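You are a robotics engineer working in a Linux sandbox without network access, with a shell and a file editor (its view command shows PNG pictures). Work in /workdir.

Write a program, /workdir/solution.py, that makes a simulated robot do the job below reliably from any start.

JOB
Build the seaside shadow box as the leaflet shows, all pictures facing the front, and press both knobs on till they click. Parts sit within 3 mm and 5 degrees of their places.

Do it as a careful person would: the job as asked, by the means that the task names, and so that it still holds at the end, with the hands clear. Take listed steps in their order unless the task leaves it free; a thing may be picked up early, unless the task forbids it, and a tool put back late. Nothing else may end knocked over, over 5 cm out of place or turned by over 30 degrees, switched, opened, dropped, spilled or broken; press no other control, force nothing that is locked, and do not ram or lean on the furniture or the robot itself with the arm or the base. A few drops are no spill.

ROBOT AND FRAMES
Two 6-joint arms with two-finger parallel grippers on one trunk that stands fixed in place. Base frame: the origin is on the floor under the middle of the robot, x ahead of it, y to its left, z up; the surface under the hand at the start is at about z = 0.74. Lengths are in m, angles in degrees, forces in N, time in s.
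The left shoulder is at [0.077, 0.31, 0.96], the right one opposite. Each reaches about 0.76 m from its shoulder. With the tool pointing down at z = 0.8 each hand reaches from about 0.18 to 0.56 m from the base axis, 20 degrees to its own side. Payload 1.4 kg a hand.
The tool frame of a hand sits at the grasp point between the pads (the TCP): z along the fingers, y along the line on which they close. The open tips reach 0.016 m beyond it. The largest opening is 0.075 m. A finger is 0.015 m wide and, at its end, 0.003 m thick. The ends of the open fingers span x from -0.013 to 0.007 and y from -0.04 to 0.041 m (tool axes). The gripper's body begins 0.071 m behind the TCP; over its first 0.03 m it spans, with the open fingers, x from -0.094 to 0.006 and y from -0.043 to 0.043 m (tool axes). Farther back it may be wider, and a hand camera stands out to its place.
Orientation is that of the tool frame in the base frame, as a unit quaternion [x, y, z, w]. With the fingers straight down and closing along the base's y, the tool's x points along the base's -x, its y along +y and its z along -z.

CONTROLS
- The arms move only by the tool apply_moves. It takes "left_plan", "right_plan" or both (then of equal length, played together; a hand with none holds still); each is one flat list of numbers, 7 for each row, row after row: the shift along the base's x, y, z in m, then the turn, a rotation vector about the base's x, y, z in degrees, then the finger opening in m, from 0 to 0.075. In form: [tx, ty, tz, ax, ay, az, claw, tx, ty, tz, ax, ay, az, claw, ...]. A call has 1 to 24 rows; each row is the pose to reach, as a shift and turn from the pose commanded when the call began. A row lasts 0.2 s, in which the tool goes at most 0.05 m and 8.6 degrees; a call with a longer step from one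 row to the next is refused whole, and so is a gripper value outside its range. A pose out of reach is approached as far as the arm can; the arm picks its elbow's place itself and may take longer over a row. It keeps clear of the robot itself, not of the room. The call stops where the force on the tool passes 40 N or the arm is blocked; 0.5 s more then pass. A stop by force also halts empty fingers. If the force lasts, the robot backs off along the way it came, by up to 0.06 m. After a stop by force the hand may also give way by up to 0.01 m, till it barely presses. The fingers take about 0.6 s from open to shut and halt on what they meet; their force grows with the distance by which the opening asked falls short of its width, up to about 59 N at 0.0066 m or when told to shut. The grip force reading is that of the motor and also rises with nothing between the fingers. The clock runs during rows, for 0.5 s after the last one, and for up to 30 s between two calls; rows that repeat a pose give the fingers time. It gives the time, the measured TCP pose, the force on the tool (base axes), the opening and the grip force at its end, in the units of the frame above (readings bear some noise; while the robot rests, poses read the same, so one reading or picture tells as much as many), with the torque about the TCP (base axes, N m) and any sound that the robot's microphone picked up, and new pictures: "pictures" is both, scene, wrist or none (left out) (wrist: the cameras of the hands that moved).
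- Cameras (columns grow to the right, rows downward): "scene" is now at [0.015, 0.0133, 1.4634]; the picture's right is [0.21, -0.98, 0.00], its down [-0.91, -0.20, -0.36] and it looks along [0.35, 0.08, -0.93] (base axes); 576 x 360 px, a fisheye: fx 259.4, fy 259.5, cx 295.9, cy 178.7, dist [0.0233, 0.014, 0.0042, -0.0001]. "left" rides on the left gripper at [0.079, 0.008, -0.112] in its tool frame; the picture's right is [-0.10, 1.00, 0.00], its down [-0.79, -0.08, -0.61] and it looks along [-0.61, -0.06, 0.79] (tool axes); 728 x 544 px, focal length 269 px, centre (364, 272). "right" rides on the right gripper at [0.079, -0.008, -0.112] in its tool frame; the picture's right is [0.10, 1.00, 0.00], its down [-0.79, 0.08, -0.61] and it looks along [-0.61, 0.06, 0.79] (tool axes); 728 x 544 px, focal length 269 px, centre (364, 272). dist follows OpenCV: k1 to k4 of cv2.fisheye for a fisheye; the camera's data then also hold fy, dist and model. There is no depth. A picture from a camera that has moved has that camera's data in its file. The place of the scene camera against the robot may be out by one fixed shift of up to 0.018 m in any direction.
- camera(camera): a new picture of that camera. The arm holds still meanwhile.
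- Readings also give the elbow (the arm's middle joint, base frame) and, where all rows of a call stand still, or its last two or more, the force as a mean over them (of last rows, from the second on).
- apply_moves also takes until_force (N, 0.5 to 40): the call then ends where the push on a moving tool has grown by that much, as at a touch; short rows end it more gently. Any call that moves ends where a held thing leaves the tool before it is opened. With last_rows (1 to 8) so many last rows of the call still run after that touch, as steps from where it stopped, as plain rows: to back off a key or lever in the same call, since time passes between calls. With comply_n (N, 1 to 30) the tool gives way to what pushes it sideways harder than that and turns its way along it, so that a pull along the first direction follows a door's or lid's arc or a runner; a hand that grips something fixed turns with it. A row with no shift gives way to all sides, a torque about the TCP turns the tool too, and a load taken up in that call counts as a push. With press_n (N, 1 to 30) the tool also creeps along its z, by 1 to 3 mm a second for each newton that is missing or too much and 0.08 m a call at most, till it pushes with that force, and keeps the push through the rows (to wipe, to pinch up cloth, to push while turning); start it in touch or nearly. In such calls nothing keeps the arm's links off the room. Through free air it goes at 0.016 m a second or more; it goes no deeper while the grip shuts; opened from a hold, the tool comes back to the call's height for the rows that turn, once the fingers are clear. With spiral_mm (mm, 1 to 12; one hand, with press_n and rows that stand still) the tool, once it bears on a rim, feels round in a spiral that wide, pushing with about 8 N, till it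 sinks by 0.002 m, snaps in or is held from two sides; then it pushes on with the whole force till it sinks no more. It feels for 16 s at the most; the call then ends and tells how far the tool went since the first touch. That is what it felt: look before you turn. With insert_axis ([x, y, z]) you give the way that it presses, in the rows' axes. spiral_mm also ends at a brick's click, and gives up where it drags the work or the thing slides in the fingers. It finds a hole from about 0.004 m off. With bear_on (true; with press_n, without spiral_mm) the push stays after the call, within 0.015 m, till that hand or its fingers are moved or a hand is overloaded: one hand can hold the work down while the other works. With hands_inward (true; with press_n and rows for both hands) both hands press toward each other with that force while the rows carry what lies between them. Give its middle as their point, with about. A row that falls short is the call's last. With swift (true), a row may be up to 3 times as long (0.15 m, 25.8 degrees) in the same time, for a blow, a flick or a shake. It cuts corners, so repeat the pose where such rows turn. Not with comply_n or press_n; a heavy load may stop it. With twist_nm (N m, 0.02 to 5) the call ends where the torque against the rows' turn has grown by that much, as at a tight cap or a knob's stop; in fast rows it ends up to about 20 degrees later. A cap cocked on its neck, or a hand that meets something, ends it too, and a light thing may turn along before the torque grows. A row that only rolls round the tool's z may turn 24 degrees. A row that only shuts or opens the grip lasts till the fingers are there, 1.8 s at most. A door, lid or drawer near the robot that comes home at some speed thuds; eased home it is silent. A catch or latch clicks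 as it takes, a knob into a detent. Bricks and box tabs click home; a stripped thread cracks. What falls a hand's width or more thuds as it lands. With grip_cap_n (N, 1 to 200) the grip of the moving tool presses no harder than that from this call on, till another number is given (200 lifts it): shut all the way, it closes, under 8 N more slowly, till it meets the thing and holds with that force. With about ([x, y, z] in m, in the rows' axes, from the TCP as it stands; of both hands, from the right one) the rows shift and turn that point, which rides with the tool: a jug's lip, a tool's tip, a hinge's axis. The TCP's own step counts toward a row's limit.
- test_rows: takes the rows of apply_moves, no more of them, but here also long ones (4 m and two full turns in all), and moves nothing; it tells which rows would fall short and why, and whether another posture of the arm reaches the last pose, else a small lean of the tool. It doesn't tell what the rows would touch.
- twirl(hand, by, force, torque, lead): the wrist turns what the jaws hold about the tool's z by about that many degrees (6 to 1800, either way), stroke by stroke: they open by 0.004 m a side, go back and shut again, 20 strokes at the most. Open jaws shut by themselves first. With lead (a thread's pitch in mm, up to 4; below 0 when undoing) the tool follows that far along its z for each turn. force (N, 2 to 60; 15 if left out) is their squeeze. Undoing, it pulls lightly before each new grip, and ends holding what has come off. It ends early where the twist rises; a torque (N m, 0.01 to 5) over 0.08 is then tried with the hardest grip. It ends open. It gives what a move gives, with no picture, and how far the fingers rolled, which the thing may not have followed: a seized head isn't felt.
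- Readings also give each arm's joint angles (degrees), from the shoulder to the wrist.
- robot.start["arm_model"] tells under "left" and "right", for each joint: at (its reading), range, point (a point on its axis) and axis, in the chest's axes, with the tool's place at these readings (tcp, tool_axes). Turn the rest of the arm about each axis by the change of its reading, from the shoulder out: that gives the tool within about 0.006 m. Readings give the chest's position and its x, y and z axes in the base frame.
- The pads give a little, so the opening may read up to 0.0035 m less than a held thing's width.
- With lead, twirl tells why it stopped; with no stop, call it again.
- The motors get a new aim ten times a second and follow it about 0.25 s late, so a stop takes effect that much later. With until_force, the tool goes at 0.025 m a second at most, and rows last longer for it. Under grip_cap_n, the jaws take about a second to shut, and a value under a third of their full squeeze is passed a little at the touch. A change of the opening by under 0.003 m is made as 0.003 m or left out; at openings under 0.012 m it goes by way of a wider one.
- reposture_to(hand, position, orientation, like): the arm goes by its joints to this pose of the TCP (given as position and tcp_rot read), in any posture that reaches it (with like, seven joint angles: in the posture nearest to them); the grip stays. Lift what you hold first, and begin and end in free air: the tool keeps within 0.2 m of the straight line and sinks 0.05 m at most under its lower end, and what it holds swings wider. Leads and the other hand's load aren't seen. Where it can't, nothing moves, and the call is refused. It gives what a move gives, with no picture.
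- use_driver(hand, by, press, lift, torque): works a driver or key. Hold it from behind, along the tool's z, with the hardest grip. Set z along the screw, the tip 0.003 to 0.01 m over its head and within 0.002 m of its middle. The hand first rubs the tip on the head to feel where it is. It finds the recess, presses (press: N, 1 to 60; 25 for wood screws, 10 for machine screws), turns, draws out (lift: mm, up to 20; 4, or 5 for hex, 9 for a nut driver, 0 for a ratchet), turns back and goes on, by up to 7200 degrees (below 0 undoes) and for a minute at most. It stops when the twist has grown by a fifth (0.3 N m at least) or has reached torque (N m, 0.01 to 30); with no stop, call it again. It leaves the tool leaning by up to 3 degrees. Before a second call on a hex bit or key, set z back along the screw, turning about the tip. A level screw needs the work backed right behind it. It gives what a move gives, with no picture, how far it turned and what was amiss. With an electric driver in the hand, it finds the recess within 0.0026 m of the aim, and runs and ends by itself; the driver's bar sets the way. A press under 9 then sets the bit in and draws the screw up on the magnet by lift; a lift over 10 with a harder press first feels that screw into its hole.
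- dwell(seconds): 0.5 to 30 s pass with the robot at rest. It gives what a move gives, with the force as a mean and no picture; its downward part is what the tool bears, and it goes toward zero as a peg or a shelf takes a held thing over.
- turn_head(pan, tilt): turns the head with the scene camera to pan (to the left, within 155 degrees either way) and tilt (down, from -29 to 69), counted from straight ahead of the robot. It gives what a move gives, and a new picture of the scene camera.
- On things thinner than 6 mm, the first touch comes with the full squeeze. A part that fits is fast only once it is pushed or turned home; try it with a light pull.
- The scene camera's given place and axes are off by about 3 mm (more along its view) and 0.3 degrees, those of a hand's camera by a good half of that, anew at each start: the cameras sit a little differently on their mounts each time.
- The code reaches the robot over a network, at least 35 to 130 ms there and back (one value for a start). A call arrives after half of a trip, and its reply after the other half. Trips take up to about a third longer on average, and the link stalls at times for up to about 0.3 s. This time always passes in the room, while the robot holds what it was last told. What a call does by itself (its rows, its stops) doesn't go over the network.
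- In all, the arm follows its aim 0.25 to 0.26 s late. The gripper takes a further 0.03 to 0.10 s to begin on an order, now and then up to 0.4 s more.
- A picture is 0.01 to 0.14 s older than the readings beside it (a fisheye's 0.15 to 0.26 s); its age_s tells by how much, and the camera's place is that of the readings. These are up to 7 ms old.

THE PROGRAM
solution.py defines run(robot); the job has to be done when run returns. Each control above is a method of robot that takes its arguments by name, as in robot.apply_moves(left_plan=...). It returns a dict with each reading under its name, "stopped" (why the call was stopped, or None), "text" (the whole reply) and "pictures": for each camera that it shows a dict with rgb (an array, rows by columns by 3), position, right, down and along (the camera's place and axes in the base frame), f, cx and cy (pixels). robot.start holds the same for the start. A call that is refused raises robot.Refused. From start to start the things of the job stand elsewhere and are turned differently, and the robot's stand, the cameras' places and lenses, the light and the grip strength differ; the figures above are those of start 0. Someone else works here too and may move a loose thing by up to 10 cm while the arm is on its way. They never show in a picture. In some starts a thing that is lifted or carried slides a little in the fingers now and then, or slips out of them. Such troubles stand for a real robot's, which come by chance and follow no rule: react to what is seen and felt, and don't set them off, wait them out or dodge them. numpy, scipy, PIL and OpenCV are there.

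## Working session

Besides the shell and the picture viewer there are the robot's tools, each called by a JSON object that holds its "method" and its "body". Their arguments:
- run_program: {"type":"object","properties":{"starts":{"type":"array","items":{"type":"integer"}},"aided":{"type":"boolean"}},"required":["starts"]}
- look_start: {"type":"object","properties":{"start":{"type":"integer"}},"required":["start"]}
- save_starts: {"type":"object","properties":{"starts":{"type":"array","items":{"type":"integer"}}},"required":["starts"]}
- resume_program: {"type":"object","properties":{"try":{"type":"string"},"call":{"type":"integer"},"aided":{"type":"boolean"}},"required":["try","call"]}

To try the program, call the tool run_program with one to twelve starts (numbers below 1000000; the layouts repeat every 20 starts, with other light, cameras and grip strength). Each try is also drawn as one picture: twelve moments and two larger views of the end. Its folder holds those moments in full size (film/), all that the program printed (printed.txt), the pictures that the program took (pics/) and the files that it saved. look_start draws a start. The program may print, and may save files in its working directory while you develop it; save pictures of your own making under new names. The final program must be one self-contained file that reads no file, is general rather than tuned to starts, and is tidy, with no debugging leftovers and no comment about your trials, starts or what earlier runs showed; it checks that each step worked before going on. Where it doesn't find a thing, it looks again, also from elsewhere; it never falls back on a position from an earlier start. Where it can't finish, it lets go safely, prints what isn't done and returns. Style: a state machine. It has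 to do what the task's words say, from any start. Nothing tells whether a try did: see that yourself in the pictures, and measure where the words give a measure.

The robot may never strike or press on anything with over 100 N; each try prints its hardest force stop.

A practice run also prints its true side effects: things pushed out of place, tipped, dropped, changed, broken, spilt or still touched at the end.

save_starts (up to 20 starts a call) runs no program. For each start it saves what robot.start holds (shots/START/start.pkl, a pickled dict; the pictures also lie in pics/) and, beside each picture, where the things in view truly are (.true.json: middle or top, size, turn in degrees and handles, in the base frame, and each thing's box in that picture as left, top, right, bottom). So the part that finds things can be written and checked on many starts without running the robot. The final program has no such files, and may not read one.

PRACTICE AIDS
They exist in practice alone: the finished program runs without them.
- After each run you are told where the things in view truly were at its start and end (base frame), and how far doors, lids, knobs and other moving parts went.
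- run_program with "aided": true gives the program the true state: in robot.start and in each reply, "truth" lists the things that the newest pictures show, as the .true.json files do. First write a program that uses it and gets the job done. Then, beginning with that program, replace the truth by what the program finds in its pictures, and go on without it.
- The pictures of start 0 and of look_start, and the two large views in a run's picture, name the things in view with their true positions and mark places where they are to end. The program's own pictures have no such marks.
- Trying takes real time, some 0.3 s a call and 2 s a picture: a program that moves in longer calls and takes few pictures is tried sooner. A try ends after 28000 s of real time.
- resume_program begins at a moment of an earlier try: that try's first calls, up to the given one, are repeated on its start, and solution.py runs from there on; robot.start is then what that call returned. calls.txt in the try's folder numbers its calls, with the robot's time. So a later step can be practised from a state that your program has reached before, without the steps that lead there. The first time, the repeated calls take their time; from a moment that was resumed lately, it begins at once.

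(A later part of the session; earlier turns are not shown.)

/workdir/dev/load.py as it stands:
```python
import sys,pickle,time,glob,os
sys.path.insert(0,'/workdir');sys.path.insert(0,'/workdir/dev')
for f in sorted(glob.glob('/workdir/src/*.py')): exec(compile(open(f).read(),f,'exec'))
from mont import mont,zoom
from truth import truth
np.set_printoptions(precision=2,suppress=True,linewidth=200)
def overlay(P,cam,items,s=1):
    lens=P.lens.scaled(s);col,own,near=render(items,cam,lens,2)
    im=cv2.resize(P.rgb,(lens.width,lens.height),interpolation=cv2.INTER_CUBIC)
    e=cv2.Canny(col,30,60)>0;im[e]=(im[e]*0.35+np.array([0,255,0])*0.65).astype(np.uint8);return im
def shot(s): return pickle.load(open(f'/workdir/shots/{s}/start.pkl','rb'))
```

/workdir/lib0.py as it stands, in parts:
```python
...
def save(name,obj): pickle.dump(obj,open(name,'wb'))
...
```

```bash
cd /workdir && cat src/75_crew.py; cat dev/dbg.py dev/sm.sh
```

```text
# ---------------------------------------------------------------------------
# Both arms together: looking at things, getting to them, taking hold of them
# ---------------------------------------------------------------------------
class Crew:
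    """The arms, the cameras, and what is believed of the things on the table."""

    def __init__(self, robot):
        self.robot, self.belief = robot, Belief()
        self.arms = {side: Arm(robot, self.belief, side) for side in ("left", "right")}
        self.head = self.belief.add(Thing("head camera", None, None, np.eye(4)), sigmas(10, 0.3))
        self.kit = Kit(self.belief)
        self.plan = Planner(self.kit, self.arms)

    def other(self, arm):
        return next(other for other in self.arms.values() if other is not arm)

    def load(self, arm):
        return next((part for part in self.kit.parts if part.parent is arm.tool), None)

    def held(self):
        """The part that is in either hand, if any."""
        return next(filter(None, map(self.load, self.arms.values())), None)

    def free_first(self, arms):
        return sorted(arms, key=lambda arm: self.load(arm) is not None)

    def screens(self):
        return [item for arm in self.arms.values() for item in arm.items() + arm.links()] + [TRUNK]

    def snap(self, arm):
        """A new view from a hand's camera."""
        shot = self.robot.camera(camera=arm.side)["pictures"][arm.side]
        arm.joints.read(camera_pose(shot) @ inverse(arm.mount))
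        return View(self.belief, hand_picture(shot), arm.camera, self.screens)

    def overview(self, pan, tilt):
        """A new view from the scene camera."""
        picture, place = overhead_picture(self.robot.turn_head(pan=pan, tilt=tilt)["pictures"]["scene"])
        self.belief.put(self.head, None, place, sigmas(10, 0.3))
        return View(self.belief, picture, self.head)

    def views(self):
        """Views of the whole table: from the head at several gazes, then from each free hand."""
        for gaze in ((0, 58), (15, 62), (-15, 62), (0, 48)):
            yield self.overview(*gaze)
        for arm in self.arms.values():
            for y in (0.3, 0.05):
                if not self.load(arm) and self.visit(arm, self.plan.overlooks(arm, (0.4, y * arm.outward, TABLE_Z))):
                    yield self.snap(arm)
            self.park(arm)

    def study(self, view, anchor, without=None):
        """Fits the belief to the things that stand on the table, the anchor first. Gives each one's Match."""
        things, unused = self.kit.things(), (without, self.kit.leaflet, self.kit.pane, self.held())
        aside = [thing for thing in things if thing in unused]
        return view.study([anchor] + [thing for thing in things if thing not in (anchor, *aside)], aside)

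    def locate(self, view, anchor, without=None):
        """Studies a hand camera's view. Gives a merit: 0 if the anchor is not in it, over 1 if all matches well.

        If things match poorly, the hand may be farther off than was thought, or the anchor may have been moved.
        """
        before = self.belief.state()
        best = 0, before
        for attempt in range(3):
            self.belief.restore(before)
            if attempt == 1:
                self.belief.loosen(view.camera.parent, sigmas(5, 1.5))
            if attempt == 2 and not self.kit.seek(view, anchor, anchor.pose()[:3, 3], 0.12):
                break
            matches = self.study(view, anchor, without)
            match = witnessed(matches, anchor)
            merit = match.seen * (match.share + overall(matches) - 0.1 * attempt)
            best = max(best, (merit, self.belief.state()), key=by_first)
            if match.clear and overall(matches) >= 0.5:
                break
        self.belief.restore(best[1])
        return best[0]

    def look(self, arm, anchor, without=None):
        """A studied view from a hand's camera, and whether the anchor is in it.

        A picture that surprises may show the arm still on its way, so it is taken again at rest.
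        """
        before, expected = self.belief.state(), inverse(arm.pose()) @ anchor.pose()
        view = self.snap(arm)
        merit = self.locate(view, anchor, without)
        if merit < 0.95 or not within(inverse(arm.pose()) @ anchor.pose(), expected, 0.01, 3):
            self.belief.restore(before)
            arm.wait()
            view = self.snap(arm)
            merit = self.locate(view, anchor, without)
        return view, merit > 0

    def spot(self, view, part):
        """Fits one part to a view, and gives its Match. A loose part is searched for if it has been moved."""
        others = [thing for thing in self.kit.things() if thing is not part]
        if part.parent is None:
            self.belief.loosen(part, flat(1.5, 0.1 if part in self.kit.knobs else 1))
            match = view.study([part], others, axis=np.array([0, 0, 1.0]))[part]
            if not match.clear and self.kit.seek(view, part, part.pose()[:3, 3], 0.12):
                match = view.study([part], others)[part]
            return match
        own = view.camera is self.arms[part.side].camera
        if part is self.kit.pane and own:
            return Match()
        if part is self.held() and part.upright:
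            return view.study([part], others, 0)[part] if own else self.spot_held(view, part, others)
        match = view.study([part], others, None, (part.parent if part is self.held() else part).pose()[:3, 1])[part]
        if match.count and not match.clear and part in self.kit.cutouts and part.parent is self.kit.box:
            return self.fit_lean(view, part) or match
        return match

    def spot_held(self, view, plate, others):
        """Fits a plate in the other hand to a view. If it matches poorly, it may have slid down between the pads."""
        before, axis = self.belief.state(), plate.parent.pose()[:3, 1]
        best = 0, Match(), before
        for slide in (None, 0, 4 * MM, 8 * MM, 12 * MM):
            self.belief.restore(before)
            plate.local = plate.local @ shift(z=-(slide or 0))
            match = view.study([plate], others, None if slide is None else 0, axis)[plate]
            flush = abs(plate.local[1, 1]) > np.cos(np.radians(3.5))
            if match.seen and flush and (match.clear or not slide):
                best = max(best, (match.share - 0.1 * bool(slide), match, self.belief.state()), key=by_first)
            if best[0] > 0.72:
                break
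        self.belief.restore(best[2])
        return best[1]

    def fit_lean(self, view, cutout):
        """Fits a cutout that may stand upright in its socket, lean on a wall of it, or be wedged in it.

        Gives its Match if that is a clear one.
        """
        others = [thing for thing in self.kit.things() if thing is not cutout]
        before = self.belief.state()
        best = 0, None, before
        for angles in ((0, 2.5, -2.5, 5, -5), (8, -8, 11, -11, 14, -14)):
            for angle in angles * (best[0] == 0):
                self.belief.restore(before)
                self.belief.put(cutout, self.kit.box, cutout.seat @ turn("x", angle), IN_SLOT)
                self.belief.loosen(cutout, sigmas((0, 0.1, 0.2), 0) * max(abs(angle) - 5, 0))
                match = view.study([cutout], others, 0)[cutout]
                merit = match.share * match.clear - 0.03 * (angle != 0)
                best = max(best, (merit, match, self.belief.state()), key=by_first)
        self.belief.restore(best[2])
        return best[1]

    def sight(self, arm, thing):
        """Looks at a thing, or at what it stands in, and makes sure that it is there."""
        base = thing.parent or thing
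        if base in self.kit.parts:
            view, _ = self.look(arm, self.kit.nearest(base.pose()[:3, 3]), base)
            found = self.spot(view, base).seen
        else:
            view, found = self.look(arm, base)
        if not found:
            raise Trouble(f"the {thing.name} is not in sight")
        return view

    def find_fingers(self, arm, view):
        """Fits the camera's place on the hand to the outline of the open fingers."""
        arm.tool.mesh = arm.fingers()
        close_up = View(self.belief, view.picture, arm.camera, lambda: arm.items()[2:])
        return close_up.study([arm.tool], self.kit.things(), doubt=3)[arm.tool].seen

    def reach(self, arm, goal, opening=None):
        """Takes a hand to a pose if there is a way that is clear of the room and of the other arm. Tells whether."""
        part, other = self.load(arm), self.other(arm)
        if within(arm.pose(), goal, 0.001, 0.3) and opening in (None, arm.opening):
            return True
        probes = with_load(part, part.local) if part else hand_probes(max(arm.opening, opening or 0))
        company = other.balls(other.joints.angles)
        room = min(0.04, apart(arm.balls(arm.joints.angles), company) - 0.005)
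        if apart(arm.balls(arm.solve(goal)[0]), company) > room:
            for path in itertools.islice(arm.routes(goal, self.plan.obstacles(arm, [part]), probes), 12):
                if all(apart(arm.balls(angles), company) > room for angles in path):
                    arm.drive(path, opening=opening, rest=2)
                    return True
        return False

    def visit(self, arm, goals):
        """Takes a hand to the first of some poses that it can reach. Tells whether there was one."""
        return any(self.reach(arm, goal) for goal in itertools.islice(goals, 6))

    def parked(self, arm):
        return gap(arm.pose(), arm.berth)[0] < 0.04

    def park(self, *arms):
        """Draws arms back beside their shoulders. An arm that bars the way is drawn back too."""
        for arm in self.free_first(arms) + self.free_first(self.arms.values()) * 2:
            if not self.parked(arm) and not all(map(self.parked, arms)):
                self.reach(arm, arm.berth)
        if not all(map(self.parked, arms)):
            raise Trouble("there is no clear way back for the hands")

    def travel(self, arm, goal, opening=None):
        """Takes a hand to a pose; the other arm is parked if it is in the way."""
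        if not self.reach(arm, goal, opening):
            self.park(self.other(arm))
            if not self.reach(arm, goal, opening):
                raise Trouble(f"there is no clear way for the {arm.side} hand")

    def creep(self, arm, step, enough):
        """Moves a hand straight up or down, as far as it reaches, till the clearance round it is enough."""
        part, height = self.load(arm), 0
        probes = with_load(part, part.local) if part else hand_probes(arm.opening)
        obstacles = self.plan.obstacles(arm, [part])
        while abs(height) < 0.3 and not enough(obstacles.clearance(shift(z=height) @ arm.pose(), probes)):
            if arm.solve(shift(z=height + step) @ arm.pose())[1] < 1:
                break
            height += step
        if height:
            arm.rise(height, pace=0.005)

    def back_off(self, arm):
        if not self.parked(arm):
            self.creep(arm, 0.01, lambda clearance: clearance > 0.02)

    def let_go(self, arm):
        if arm.opening == 0:
            arm.jaws(arm.width + 0.012)
        if self.load(arm):
            self.belief.attach(self.load(arm), None)

    def take_hold(self, arm, thing, grip, lift, thickness, opening):
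        """Closes the hand on a thing at a grip in its frame. Gives False if the thing has moved away meanwhile."""
        aimed = thing.pose() @ grip
        self.travel(arm, shift(z=lift) @ aimed, opening)
        self.sight(arm, thing)
        if not within(thing.pose() @ grip, aimed, 0.012, 8):
            return False
        aimed, across = thing.pose() @ grip, (opening - thickness) / MM / 9
        arm.settle(shift(z=lift) @ aimed, PINCH, sigmas((3, across, 6), 1.5), 4)
        arm.glide([shift(z=0.002) @ aimed], pace=0.006)
        if arm.error(aimed, PINCH)[0][2] < -0.011:
            arm.rise(lift)
            raise Trouble(f"the fingers have come down on something by the {thing.name}")
        self.sight(arm, thing)
        if not within(thing.pose() @ grip, aimed, 0.006, 6):
            arm.rise(lift)
            return False
        for higher in (0, 2.5 * MM):
            arm.settle(shift(z=higher) @ thing.pose() @ grip, PINCH, sigmas((1.5, 0.7, 1.5), (1.0, 1.5, 0.7)), 6)
            arm.jaws(0.0)
            if arm.holds(thickness):
                return True
            closed = arm.width
            arm.jaws(opening)
            self.sight(arm, thing)
            if closed < thickness or not within(thing.pose() @ grip, aimed, 0.006, 6):
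                break
        raise Trouble(f"the fingers closed to {closed / MM:.1f} mm on the {thing.name}")

    def loosen_in_hand(self, part, mm, degrees):
        """The held part may have slid in the fingers by so much, along and about the tool's axes."""
        self.belief.loosen(part, sigmas(mm, degrees), inverse(part.local) @ shift(*PINCH))

    def post_watcher(self, fitting):
        """Brings the free hand's camera to where it sees the face of the held plate. Tells whether it does."""
        watcher = self.other(fitting.arm)
        posts = iter(self.plan.lookouts(watcher, fitting.arm, fitting.part, fitting.aim(0)))
        for _ in range(3):
            if self.visit(watcher, posts):
                view, found = self.look(watcher, fitting.base)
                if found and self.spot(view, fitting.part).seen:
                    return True
        return False

    def check(self, fitting, eyes):
        """Looks at a part and its base with the cameras of some arms. Gives the part's Match in each picture."""
        matches = []
        for arm in eyes:
            view, found = self.look(arm, fitting.base, fitting.part)
            if found:
                matches.append(self.spot(view, fitting.part))
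        if not matches:
            raise Trouble(f"the {fitting.base.name} is not in sight")
        return matches




# ---- development logging (not part of the final program) ----
import pickle, time, traceback
np.set_printoptions(precision=1, suppress=True, linewidth=200)
LOG = open("log.txt", "w"); SNAPS = []; CALLS = [0]; TRUTH = {}; T0 = time.time(); STATES = []
def log(*a):
    LOG.write("%4d %4.0f " % (CALLS[0], time.time() - T0) + " ".join(str(x) for x in a) + "\n"); LOG.flush()
def f3(v, k=1000, n=1): return "(" + " ".join("%.*f" % (n, x * k) for x in v) + ")"
def f6(s): return f3(s[:3]) + f3(np.degrees(s[3:]), 1)
TNAME = {"box": "shadow box frame", "surf": "surf cutout", "beach huts": "beach hut cutout", "boat": "boat cutout", "wave": "wave cutout", "pier": "pier cutout", "lighthouse": "lighthouse cutout", "big wheel": "big wheel cutout", "left side panel": "striped side panel", "right side panel": "striped side panel", "sky": "sky panel", "pane": "clear pane", "front knob": "corner knob", "back knob": "corner knob"}
def vs_truth(thing):
    c = [t for t in TRUTH.get("now", []) if t["name"] == TNAME.get(thing.name, thing.name)]
    if not c: return ""
    k = thing.mesh.packed().corners; p = apply(thing.pose(), (k.min(0) + k.max(0)) / 2)
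    t = min(c, key=lambda t: np.linalg.norm(p - t["centre"]))
    return "err" + f3(p - t["centre"], 1000, 0) + " y%.1f t%.0f/%d" % (wrap(heading(thing.pose()) - t["yaw"], 180), tilt(thing.pose()), t["tilt"])
class Spy:
    def __init__(s, robot): s.r = robot; s.start = robot.start; s.Refused = robot.Refused
    def __getattr__(s, name):
        f = getattr(s.r, name)
        def call(**k):
            rep = f(**k); CALLS[0] += 1
            if "left_contact_force" in rep: TRUTH["reply"] = {k: v for k, v in rep.items() if k != "pictures"}
            if rep.get("pictures") and "truth" in rep: TRUTH["now"] = rep["truth"]
            extra = [l for l in rep.get("text", "").split("\n") if not l.startswith(("left_", "right_", "time", "chest", "head", "left joints", "right joints", "stops so", "taken"))]
            if any(extra): log("   TEXT", extra)
            if rep.get("pictures"): TRUTH["shot"] = {c: {k: v for k, v in p.items() if k != "rgb"} for c, p in rep["pictures"].items()}
            return rep
        return call
def snapshot(job):
    b = job.belief; idx = {id(t): i for i, t in enumerate(b.things)}
    return dict(spread=b.spread.copy(), things=[{k: (idx.get(id(v)) if k == "parent" else v) for k, v in vars(t).items() if k in ("parent", "local", "offsets", "reading", "angles", "places", "slopes")} for t in b.things],
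                unknown=[idx[id(t)] for t in job.kit.unknown], eyes=[a.side for a in job.eyes], borrowed={idx[id(t)]: v for t, v in job.borrowed.items()}, holders={idx[id(p)]: p.holder for p in job.kit.parts}, fitting=job.fitting and (job.fitting.arm.side, idx[id(job.fitting.part)], idx[id(job.fitting.base)], job.fitting.seat, job.fitting.entry, job.fitting.hover), todo=[idx[id(t)] for t in job.todo], homes={idx[id(t)]: v for t, v in job.plan.homes.items()},
                arms={s: {k: v for k, v in vars(a).items() if k in ("mount", "command", "opening", "width", "sag", "friction", "clicks")} for s, a in job.arms.items()},
                job={k: v for k, v in vars(job).items() if isinstance(v, (int, float, tuple, np.ndarray, str)) or v is None}, mover=idx.get(id(job.mover)), part=idx.get(id(job.part)), pinched=[idx[id(t)] for t in job.pinched], call=CALLS[0])
def unsnap(job, s):
    b = job.belief; b.spread = s["spread"].copy()
    for t, v in zip(b.things, s["things"]):
        vars(t).update(v); t.parent = None if v["parent"] is None else b.things[v["parent"]]
    job.eyes = [job.arms[k] for k in s["eyes"]]; job.borrowed = {b.things[i]: v for i, v in s["borrowed"].items()}
    for i, v in s["holders"].items(): b.things[i].holder = v
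    f = s["fitting"]
    job.kit.unknown[:] = [b.things[i] for i in s["unknown"]]; job.todo = [b.things[i] for i in s["todo"]]
    job.plan.homes = {b.things[i]: v for i, v in s["homes"].items()}
    for k, a in job.arms.items(): vars(a).update(s["arms"][k])
    vars(job).update(s["job"]); job.mover = None if s["mover"] is None else b.things[s["mover"]]
    job.part = None if s.get("part") is None else b.things[s["part"]]; job.pinched = [b.things[i] for i in s.get("pinched", [])]
    job.fitting = f and Fitting(job.arms[f[0]], b.things[f[1]], b.things[f[2]], *f[3:])
def wrap_method(cls, name, after=None, before=None):
    f = getattr(cls, name)
    def g(self, *a, **k):
        c = before(self, *a, **k) if before else None
        r = f(self, *a, **k)
        if after: after(self, r, c, *a, **k)
        return r
    g.__name__ = name; setattr(cls, name, g)
JOB = []
def post_snap(job, view, c, *a):
    s = snapshot(job); s.update(shot=TRUTH.get("shot"), steps=[], truth=TRUTH.get("now")); SNAPS.append(s)
wrap_method(Crew, "snap", post_snap); wrap_method(Crew, "overview", post_snap)
def relative(view, t): return inverse(view.camera.parent.pose()) @ t.pose() if view.camera.parent else t.pose()
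def who(view): return "look#%d%s" % (len(SNAPS) - 1, list(SNAPS[-1]["shot"])[0][0].upper())
STUDIES = []
wrap_method(Crew, "study", lambda j, m, c, *a, **k: STUDIES.append(m))
def pre_locate(job, view, anchor, without=None):
    STUDIES.clear(); SNAPS[-1]["steps"].append(("locate", anchor.name, without and without.name)); return relative(view, anchor), view.doubt(anchor)
def post_locate(job, r, c, view, t, without=None):
    m = STUDIES[-1]
    log("  " + who(view), t.name, "" if r else "LOST", "/".join("%d:%.2f:%.2f" % (x[t].count, x[t].share, overall(x)) for x in STUDIES), "d%.1f" % c[1], f6(step_of(inverse(c[0]) @ relative(view, t))), vs_truth(t),
        "BAD:" + ",".join("%s %d:%.2f" % (o.name, x.count, x.share) for o, x in m.items() if x.missing) if any(x.missing for x in m.values()) else "")
wrap_method(Crew, "locate", post_locate, pre_locate)
def pre_spot(job, view, t):
    SNAPS[-1]["steps"].append(("spot", t.name)); return relative(view, t), view.doubt(t)
def state_of(j):
    f = j.fitting
    return f6(step_of(inverse(f.base.pose() @ f.seat) @ f.part.pose())) if f and j.todo and f.part is j.todo[0] else ""
def post_spot(job, m, c, view, t):
    log("    spot", t.name, "%d:%.2f d%.1f" % (m.count, m.share, c[1]), f6(step_of(inverse(c[0]) @ relative(view, t))), vs_truth(t), "=>", state_of(job))
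wrap_method(Crew, "spot", post_spot, pre_spot)
wrap_method(Kit, "seek", lambda s, r, c, view, thing, *a: log("  seek", thing.name, r, f3(thing.pose()[:3, 3], 1, 3), "%.0f" % heading(thing.pose()), vs_truth(thing)))
def post_settle(a, r, c, goal, point, *x, **k): log("  settle", CALLS[0] - c[0], c[1], "->", f6(a.error(goal, point)[0]))
wrap_method(Arm, "settle", post_settle, lambda a, goal, point, *x, **k: (CALLS[0], f6(a.error(goal, point)[0])))
def forces(a):
    r = TRUTH["reply"]; return "F" + f3(r.get(a.side + "_mean force", r[a.side + "_contact_force"]), 1) + " T" + f3(r[a.side + "_wrist_torque"], 1, 2)
wrap_method(Arm, "jaws", lambda a, r, c, *x, **k: log("  jaws %.1f" % (a.width * 1000), f6(step_of(inverse(c) @ a.pose())), forces(a)), lambda a, *x, **k: a.pose())
wrap_method(Arm, "push", lambda a, r, c, g, p, *x: log("   push", x, state_of(JOB[0]), forces(a)))
wrap_method(Arm, "relax", lambda a, r, c: log("   relax", state_of(JOB[0]), forces(a)))
wrap_method(Arm, "glide", lambda a, r, c, poses, **k: log("  glide", f6(a.error(poses[-1], (0, 0, 0))[0]), "w%.1f" % (a.width * 1000), forces(a)))
wrap_method(Arm, "step_to", lambda a, r, c, *x, **k: k.get("free") is False and log("   down", state_of(JOB[0]), forces(a)))
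DRIVES = []
wrap_method(Arm, "drive", lambda a, r, c, path, **k: DRIVES.append(dict(side=a.side, start=c[0], goal=path[-1], n=len(path), end=a.joints.angles, cmd=a.chain.solve(a.command)[0], sag=c[1], friction=c[2], free=k.get("free", True))), lambda a, *x, **k: (a.joints.angles, a.sag, a.friction))
wrap_method(Crew, "find_fingers", lambda j, r, c, a, v: log("  fingers", r, f6(step_of(inverse(a.mount) @ a.camera.local))))
wrap_method(Crew, "reach", lambda j, r, c, a, goal, *x: log("  reach", a.side, f3(goal[:3, 3], 1, 3), *([f6(a.error(goal, (0, 0, 0))[0]), "q", f3(a.joints.angles, 1, 0), "off", f3(a.joints.offsets, 1), "w%.1f" % (a.width * 1000)] if r else ["NO WAY"])))
wrap_method(Fitting, "lower", lambda f, r, c, o: log("  lowered", o, "h%.1f" % (f.height() * 1000)))
def pre_lean(job, view, t):
    SNAPS[-1]["steps"].append(("fit_lean", t.name))
wrap_method(Crew, "fit_lean", lambda j, r, c, v, t: log("    lean", t.name, f6(step_of(inverse(t.seat) @ t.local)), vs_truth(t)), pre_lean)
wrap_method(Arm, "wait", lambda a, r, c: log("  wait"))
wrap_method(Arm, "tow", lambda a, r, c, track, held, sole: log("  towed", f6(step_of(inverse(track[-1]) @ a.pose() @ inverse(held)))))
def pre_state(name):
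    def f(j):
        s = snapshot(j); s["state"] = name; STATES.append(s); p = j.todo[0] if j.todo else None; x = ""
        if name == "pick": x = "x%.0f lean%.0f yaw%.0f" % (apply(j.grip, PINCH)[0] * 1000, np.degrees(np.arcsin(j.grip[2, 0])), heading(j.grip))
        if name == "drag": x = "%s %s %.0f -> %s %.0f" % (j.mover.name, f3(j.mover.pose()[:2, 3], 1, 3), heading(j.mover.pose()), f3(j.goal[:2, 3], 1, 3), heading(j.goal))
        if name == "insert": x = "in hand " + f6(step_of(shift(*-PINCH) @ p.local @ j.grip @ shift(*PINCH))) + " eyes %d" % len(j.eyes)
        if name == "pick": p = j.part
        if name not in ("choose", "prepare"): log("STATE", name, p.name if p else "", x)
        if STOP_AT and (name, p.name if p else "") == STOP_AT: raise KeyboardInterrupt
    return f
STOP_AT = None; RESUME = None
for n in [n for n in "survey calibrate choose arrange prepare make_way drag pick carry put_back insert press poke release inspect review straighten tidy give_up recover".split() if hasattr(Job, n)]:
    wrap_method(Job, n, None, pre_state(n))
_init = Trouble.__init__
def _t(self, *a): _init(self, *a); log("TROUBLE", *a)
Trouble.__init__ = _t
def run(robot):
    spy = Spy(robot)
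    if RESUME:
        spy.start = pickle.loads(__import__("base64").b64decode(RESUME))["start"]
        for p in spy.start["pictures"].values(): p["rgb"] = np.zeros((544, 728, 3), np.uint8)
    job = Job(spy); JOB.append(job)
    try:
        if RESUME:
            s = pickle.loads(__import__("base64").b64decode(RESUME)); unsnap(job, s); CALLS[0] = s["call"]
            job.survey = lambda: getattr(job, s["state"])
        job.run()
    except KeyboardInterrupt: pass
    except Exception: log(traceback.format_exc()); print(traceback.format_exc()[-600:])
    finally:
        log("END todo", [p.name for p in job.todo]); print("left:", len(job.todo), "real %.0f s" % (time.time() - T0))
        pickle.dump(dict(drives=DRIVES, looks=SNAPS, states=STATES, start={k: v for k, v in spy.start.items() if k != "pictures"}), open("snaps.pkl", "wb"))
#!/bin/bash
# summary of runs: sm.sh 018
for d in runs/$1_start*; do echo "== $d"; grep -E "STATE insert|STATE drag|lowered|TROUBLE|TEXT|Traceback" $d/log.txt | awk '{ if ($3=="STATE" && $4=="insert") printf "; %s%s:", $5, ($6=="in"?"":substr($6,1,1)); else if ($3=="STATE") printf " [drag]"; else if ($3=="lowered") printf " %s", substr($NF,2); else if ($3=="TROUBLE") printf " !T@%s", $1; else if ($3=="TEXT") printf " %s", (index($0,"snap")?"snap":"txt@" $1); else printf " CRASH"}'; echo; tail -1 $d/log.txt; done
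```

```bash
cd /workdir && awk '$1>=272 && $1<=325' runs/033_start51/log.txt | cut -c1-220
```

```text
 272  733   glide (-0.1 -0.2 1.2)(-0.6 -0.1 -0.1) w28.2 F(-0.3 0.2 1.3) T(0.02 0.02 0.02)
 273  734   look#79L cutout board  500:0.92:0.93 d1.5 (-0.0 -0.6 -0.6)(-0.1 0.0 0.0) err(2 -4 -1) y0.4 t0/0 
 277  738   settle 4 (-0.1 1.5 -2.2)(-0.5 0.0 -0.0) -> (-0.1 0.3 -0.5)(-0.8 0.1 -0.3)
 278  740   jaws 3.1 (-0.1 1.0 1.6)(-0.4 -0.1 -0.1) F(-2.3 0.1 0.3) T(-0.05 -0.03 -0.04)
 279  744   glide (-0.5 -0.1 -1.9)(0.1 -0.2 0.1) w3.1 F(2.7 0.2 -2.6) T(-0.01 -0.02 0.05)
 279  744 STATE carry big wheel 
 281  753   reach left (0.398 -0.064 0.917) (-3.3 19.5 0.2)(4.2 0.7 -0.3) q (42 55 36 80 88 85) off (0.8 -0.1 0.2 4.3 2.5 -3.8) w3.1
 282  755   look#80L box  500:0.89:0.90 d3.1 (4.1 1.7 2.7)(-0.3 -0.8 -0.3) err(3 -5 0) y0.0 t0/0 
 283  760   reach right (0.458 -0.179 0.845) (1.3 1.4 0.8)(0.2 -0.2 -0.1) q (8 48 72 62 60 -17) off (-0.2 -0.4 0.4 3.2 -0.3 -1.0) w33.8
 284  761   look#81R box  500:0.94:0.84 d2.0 (-0.6 -0.7 0.7)(-0.1 0.0 0.1) err(3 -5 0) y0.0 t0/0 BAD:wave 151:0.09
 284  762     spot big wheel 500:0.83 d8.5 (0.3 0.1 -1.3)(0.1 -0.3 -0.0) err(4 -5 -1) y-0.3 t5/4 => (-7.8 23.6 86.5)(4.5 1.3 0.6)
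 284  762 STATE insert big wheel in hand (0.3 -0.0 0.2)(0.2 0.5 0.0) eyes 2
 287  765   settle 3 (-7.8 23.7 -0.8)(4.5 1.3 -0.6) -> (-5.6 34.0 -8.8)(6.6 0.7 0.0)
 287  765 TROUBLE something is in the way of the big wheel
 287  765 STATE recover big wheel 
 288  766   jaws 3.1 (-0.0 -0.0 -0.1)(-0.0 0.0 0.0) F(-3.1 3.0 -2.9) T(-0.41 -0.42 0.02)
 289  768   jaws 33.8 (0.1 -0.1 -0.5)(0.0 0.0 0.0) F(-2.9 -0.4 0.3) T(-0.02 0.00 0.00)
 289  768 STATE survey big wheel 
 291  778   reach right (0.186 -0.480 0.990) (-1.0 -1.8 0.5)(0.0 -0.6 0.1) q (-57 -4 105 76 90 -1) off (-0.2 -0.3 0.5 3.2 -0.3 -1.0) w33.8
 294  792   reach left (0.186 0.480 0.990) (6.6 0.8 -2.5)(-0.6 -1.7 0.4) q (-60 -2 103 76 88 -1) off (0.7 -0.0 0.1 4.3 2.8 -3.7) w3.1
 295  795 STATE carry big wheel 
 297  807   reach left (0.398 -0.063 0.919) (-1.2 10.5 -2.3)(2.9 -0.3 -0.3) q (42 54 38 81 87 85) off (0.9 -0.0 0.1 4.3 2.8 -3.7) w3.1
 298  808   look#83L box  500:0.83:0.90 d3.6 (2.9 0.9 1.5)(-0.4 -0.5 -0.1) err(4 -5 0) y-0.2 t0/0 
 300  819   reach right (0.455 -0.177 0.847) (-0.4 1.1 -0.2)(0.1 0.1 -0.0) q (8 47 73 62 60 -16) off (-0.3 -0.3 0.4 3.2 -0.3 -1.0) w33.8
 301  820   look#84R box  500:0.95:0.86 d3.9 (0.7 -0.7 -0.2)(-0.0 -0.1 0.3) err(4 -5 0) y-0.2 t0/0 BAD:wave 157:0.10
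 301  820     spot big wheel 500:0.88 d8.6 (-0.2 -0.1 -0.3)(-0.1 0.3 -0.0) err(4 -5 -1) y0.2 t3/3 => (-3.7 13.3 90.8)(3.2 0.6 0.4)
 301  820 STATE insert big wheel in hand (0.5 -0.0 0.4)(0.1 0.2 0.0) eyes 2
 304  825   settle 3 (-3.6 13.4 -5.2)(3.2 0.6 -0.4) -> (-2.5 11.5 4.8)(2.2 0.0 -0.2)
 305  829   glide (2.2 -10.4 2.4)(-2.9 -0.6 0.0) w3.1 F(1.2 -1.3 0.0) T(0.01 0.03 0.02)
 308  833   settle 3 (3.0 -14.2 1.3)(-2.9 -0.6 0.0) -> (1.0 -5.1 0.9)(-1.2 -0.3 -0.0)
 309  834   look#85R box  500:0.93:0.92 d0.3 (-0.0 0.1 0.0)(-0.0 0.0 0.0) err(4 -5 0) y-0.2 t0/0 BAD:wave 42:0.03
 309  834     spot big wheel 281:0.87 d1.6 (-0.5 0.2 0.2)(-0.1 -0.1 -0.1) err(4 -5 -2) y-0.2 t1/2 => (0.5 -5.0 12.9)(-1.3 -0.5 -0.1)
 310  836   look#86L box  500:0.84:0.83 d1.8 (-0.1 1.1 0.2)(0.2 -0.1 -0.0) err(4 -5 0) y-0.2 t0/0 
 310  836     spot big wheel 170:0.98 d0.6 (0.1 -0.2 -0.0)(-0.2 0.1 0.1) err(4 -5 -2) y-0.1 t2/2 => (-0.0 -5.0 12.9)(-1.4 -0.2 0.1)
 316  844   settle 6 (-0.0 -5.0 -0.3)(-1.4 -0.2 -0.1) -> (0.4 -1.0 -1.5)(-0.7 -0.2 0.0)
 317  845    down (0.9 0.5 7.6)(-0.7 -0.4 -0.4) F(-1.9 2.1 0.0) T(-0.03 0.00 -0.03)
 318  852    push (2, 0.6) (-0.4 -1.2 -1.3)(-0.7 0.0 0.1) F(3.4 -2.8 1.9) T(0.01 -0.03 -0.03)
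 319  853    relax (0.0 -0.8 0.1)(-0.7 -0.1 0.1) F(-1.1 0.7 -0.5) T(-0.03 -0.04 -0.02)
 319  853   lowered (0, 0) h0.1
 320  855   look#87R box  500:0.94:0.93 d1.8 (0.1 0.2 0.0)(-0.0 0.0 0.0) err(4 -5 0) y-0.1 t0/0 BAD:wave 41:0.03
 320  855     spot big wheel 241:0.82 d1.4 (-0.3 0.4 0.2)(0.3 -0.0 -0.0) err(4 -5 -2) y-0.0 t1/1 => (-0.3 -0.6 0.2)(-0.5 -0.1 0.1)
 321  856   look#88L box  500:0.83:0.81 d1.7 (-0.2 -0.1 -0.2)(0.0 -0.0 0.0) err(4 -5 -0) y-0.1 t0/0 
 321  856     spot big wheel 153:0.97 d0.7 (-0.1 -0.2 0.0)(-0.2 0.1 0.0) err(5 -5 -1) y0.0 t1/1 => (-0.9 0.1 0.6)(-0.6 0.1 0.2)
 321  856 STATE release big wheel 
 322  858    down (-0.4 -0.3 -0.4)(-0.4 0.0 0.0) F(0.4 -0.7 -0.5) T(0.00 0.03 0.01)
 322  858   settle 1 (0.0 0.0 0.0)(-0.6 0.1 -0.2) -> (0.5 -0.5 1.0)(-0.4 0.0 -0.0)
 323  859    relax (-0.4 -0.4 -0.7)(-0.4 0.0 0.0) F(0.2 -0.9 -0.2) T(0.00 -0.03 -0.03)
 324  861   look#89L box  500:0.84:0.82 d0.7 (-0.1 0.0 0.1)(0.0 -0.0 -0.0) err(4 -5 -0) y-0.1 t0/0 
 324  861     spot big wheel 161:0.95 d0.5 (0.0 -0.0 -0.0)(0.0 -0.0 0.0) err(4 -5 -1) y-0.1 t1/1 => (-0.9 -0.0 -0.5)(-0.5 0.1 0.0)
 324  861   settle 0 (0.0 0.0 0.0)(-0.5 0.1 -0.0) -> (0.0 0.0 0.0)(-0.5 0.1 -0.0)
 325  863   jaws 28.2 (0.2 0.4 0.4)(0.0 0.1 -0.0) F(1.3 -1.0 0.3) T(0.02 -0.01 -0.03)
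```

```bash
cd /workdir && dev/sm.sh 033 | cut -c1-600
```

```text
== runs/033_start41
 [drag]; surf: 0.4; beachh: 0.6; boat: 1.4; wave: 0.6; pier: 0.3; lighthouse: 0.9; bigw: 0.2 [drag]; lefts: 0.2; rights: -0.8; sky: 0.8; pane: 0.0; topf: -0.7; frontk: 1.8 snap; backk: 0.9 snap
 575 1477 END todo []
== runs/033_start43
 [drag]; surf: 0.4; beachh: 0.4; boat: 0.7; wave: 0.5; pier: 0.3; lighthouse: 1.2; bigw: 0.3; bigw: 1.4; lefts: -0.2; rights: 0.3; sky: 1.1; pane: 0.8; topf: 0.3; frontk: 1.2 snap; backk: 1.5 snap
 574 1448 END todo []
== runs/033_start44
 [drag]; surf: 0.5; beachh: 0.2; boat: 0.2; wave: 0.1; pier: -0.0; lighthouse: 8.9 1.0; bigw: 0.3; bigw: 0.5; bigw: -0.2; lefts: 1.6; rights: 0.3; sky: 0.7; pane: 2.0; topf: -0.4; frontk: 1.3 snap; backk: 1.0 snap
 595 1525 END todo []
== runs/033_start47
 [drag]; surf: 1.0; beachh: 0.1; boat: 0.9; wave: 0.5 -0.1; pier: -0.1; lighthouse: 0.4; bigw: -0.3; bigw: 0.1; lefts: 0.6; rights: 1.1; sky: 0.3; pane: 0.0; topf: 0.2; frontk: 0.2 snap; backk: 1.7 snap
 563 1545 END todo []
== runs/033_start48
 [drag]; surf: 9.5 0.5; beachh: 1.2; boat: 0.4; wave: 1.0; pier: 0.3; lighthouse: 0.9; bigw: -0.3; lefts: -0.0; rights: 6.1; sky: -0.2; pane: 0.7; topf: -0.0; frontk: 1.5 snap; backk: 1.8 snap
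 564 1450 END todo []
== runs/033_start49
 [drag]; surf: 0.4; beachh: 0.1; boat: 0.7; wave: 0.8; pier: 0.0; lighthouse: 1.1; bigw: 0.1; lefts: 0.5; rights: 0.5; sky: 0.6; pane: 1.4; topf: 0.7; frontk: 3.1 snap; backk: 0.4 snap
 543 1481 END todo []
== runs/033_start51
 [drag]; surf: -0.1; beachh: 0.9; boat: 1.1; wave: 1.5; pier: 0.5; lighthouse: 0.6; bigw: !T@287; bigw: 0.1; bigw: -0.3; bigw: -0.4; lefts: -0.5; rights: 0.8; sky: 0.2; pane: 1.6; topf: -0.5; frontk: 1.4 snap; backk: 0.3 snap
 623 1551 END todo []
== runs/033_start52
 [drag]; surf: 0.5; beachh: 0.9; boat: 1.1; wave: 0.7; pier: 0.1; lighthouse: 1.9; bigw: 9.2 1.0; lefts: -0.6; rights: 0.8; sky: 0.8; pane: 0.8; topf: 0.0; frontk: 5.4 1.8 snap; backk: 1.2 snap
 584 1571 END todo []
== runs/033_start53
 [drag]; surf: 9.7 0.4; beachh: 10.0 10.3 2.2; boat: 0.3; boat: 0.1; wave: 0.5; pier: 0.9; lighthouse: 10.9 2.4; bigw: 0.2; bigw: -0.2; lefts: 0.5; rights: 5.4; sky: 4.6; pane: 2.8; topf: 0.5; frontk: 3.2 snap; backk: 1.8 snap
 648 1779 END todo []
== runs/033_start54
 [drag]; surf: 1.0; beachh: 0.9; boat: 1.3; wave: 0.4; pier: 1.0; lighthouse: 0.9; bigw: -0.0; lefts: 0.3; rights: -0.0; sky: 0.2; pane: -0.3; topf: 0.1; frontk: 0.9 snap; backk: 4.5 snap
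 552 1466 END todo []
== runs/033_start56
 [drag]; surf: 1.4; beachh: 0.3; boat: 0.7; boat: -0.1; wave: 0.9; pier: 0.4; lighthouse: 0.5; bigw: -0.0; lefts: 0.3; rights: 0.5; sky: 0.2; pane: 1.4; topf: 0.1; frontk: 0.0 snap; backk: 0.4 snap
 585 1598 END todo []
== runs/033_start57
 [drag]; surf: 8.0 7.7 8.3 -0.5; beachh: 1.1 9.5 9.1 0.6; boat: 0.7 -0.5; boat: -0.1; wave: -0.2; pier: 9.5 0.5; lighthouse: 1.0; bigw: 0.3; bigw: 1.9 0.4; bigw: 0.2; bigw: 0.2; lefts: -0.2; rights: 0.4; sky: -0.2; pane: 0.1; topf: 0.0; frontk: 0.5 snap; backk: 1.2 snap
 785 1933 END todo []
```

```bash
cd /workdir && cat dev/lk.py | head -40; ls runs/033_start51 runs/033_start51/film; grep -n "^28[0-8]\|^29[5-9]\|^30[0-8]" runs/033_start51/calls.txt | cut -c1-260
```

```text
"""usage: lk.py RUN LOOK[,LOOK..] [crop x0,y0,x1,y1] : picture beside overlay after refit"""
exec(open('/workdir/dev/load.py').read())
import json
from PIL import Image
_d=open('/workdir/dev/dbg.py').read()
exec(_d[_d.index('def f3'):_d.index('TNAME')]);exec(_d[_d.index('def unsnap'):_d.index('def wrap_method')])
class R0:
    def __init__(s,start): s.start=start
def open_run(run):
    d=glob.glob(f'/workdir/runs/*{run}')[-1];S=pickle.load(open(d+'/snaps.pkl','rb'))
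    st=dict(S['start']);st['pictures']={c:dict(json.load(open(f'{d}/pics/000_{c}.json')),rgb=np.zeros((544,728,3),np.uint8)) for c in('left','right')}
    S['files']=sorted((f for f in glob.glob(d+'/pics/*.png') if '/000_' not in f),key=lambda f:int(os.path.basename(f).split('_')[0]))
    assert len(S['files'])==len(S['looks']),(len(S['files']),len(S['looks']))
    return Job(R0(st)),S
def get_view(job,S,n):
    s=S['looks'][n];unsnap(job,s);side,c=list(s['shot'].items())[0]
    fs=[S['files'][n]]
    c=dict(c,rgb=np.array(Image.open(fs[0]).convert('RGB')))
    N={t.name:t for t in job.belief.things};N[None]=None;main=[(x[0],[N[n] for n in x[1:]]) for x in s['steps']]
    if side=='scene': return View(job.belief,overhead_picture(c)[0],job.head),main
    return View(job.belief,hand_picture(c),job.arms[side].camera,job.screens),main
if __name__=='__main__':
    job,S=open_run(sys.argv[1]);rows=[]
    box=[int(x) for x in sys.argv[3].split(',')] if len(sys.argv)>3 else [200,130,530,420]
    for n in map(int,sys.argv[2].split(',')):
        v,main=get_view(job,S,n);m=[getattr(job,f)(v,*a) for f,a in main];print(n,[vars(x) if isinstance(x,Match) else x for x in m])
        k=min(10,760/(box[2]-box[0]));o=overlay(v.picture,v.camera.pose(),[t.item() for t in job.kit.things()]+v.screens(),k)
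        raw=cv2.resize(v.picture.rgb,o.shape[1::-1],interpolation=cv2.INTER_CUBIC);sl=np.s_[int(box[1]*k):int(box[3]*k),int(box[0]*k):int(box[2]*k)]
        rows.append(np.hstack([raw[sl],o[sl]]))
    Image.fromarray(np.vstack(rows)).save('/workdir/v/a.png')
runs/033_start51:
calls.txt
film
film.png
log.txt
pics
printed.txt
snaps.pkl
solution.py

runs/033_start51/film:
00_0s.png
01_38s.png
02_87s.png
03_136s.png
04_194s.png
05_275s.png
06_387s.png
07_538s.png
08_719s.png
09_843s.png
10_988s.png
11_1105s.png
280:280 519.4 s apply_moves
281:281 520.5 s apply_moves
282:282 520.6 s camera
283:283 524.8 s apply_moves
284:284 524.9 s camera
285:285 526.3 s apply_moves
286:286 527.3 s apply_moves
287:287 528.3 s apply_moves
288:288 529.6 s apply_moves
295:295 550.1 s turn_head
296:296 555.8 s apply_moves
297:297 559.3 s apply_moves
298:298 559.4 s camera
299:299 565.9 s apply_moves
300:300 567.7 s apply_moves
301:301 567.7 s camera
302:302 569.4 s apply_moves
303:303 570.4 s apply_moves
304:304 571.4 s apply_moves
305:305 574.5 s apply_moves
306:306 575.6 s apply_moves
307:307 576.5 s apply_moves
308:308 577.5 s apply_moves
```

```bash
cd /workdir && ls runs/033_start51/pics | sort -n | sed -n 80,92p; python3 -c "
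from PIL import Image
import glob,os
fs=sorted((f for f in glob.glob('runs/033_start51/pics/*.png') if '/000_' not in f),key=lambda f:int(os.path.basename(f).split('_')[0]))
ims=[Image.open(fs[i]).convert('RGB') for i in (80,81,84)]+[Image.open('runs/033_start51/film/07_538s.png').convert('RGB').resize((728,544))]
W=Image.new('RGB',(1456,1088))
for i,im in enumerate(ims): W.paste(im,((i%2)*728,(i//2)*544))
W.save('v/a.png')
"
```

```text
152_left.png
153_right.json
153_right.png
157_right.json
157_right.png
158_left.json
158_left.png
167_right.json
167_right.png
168_left.json
168_left.png
171_left.json
171_left.png
```

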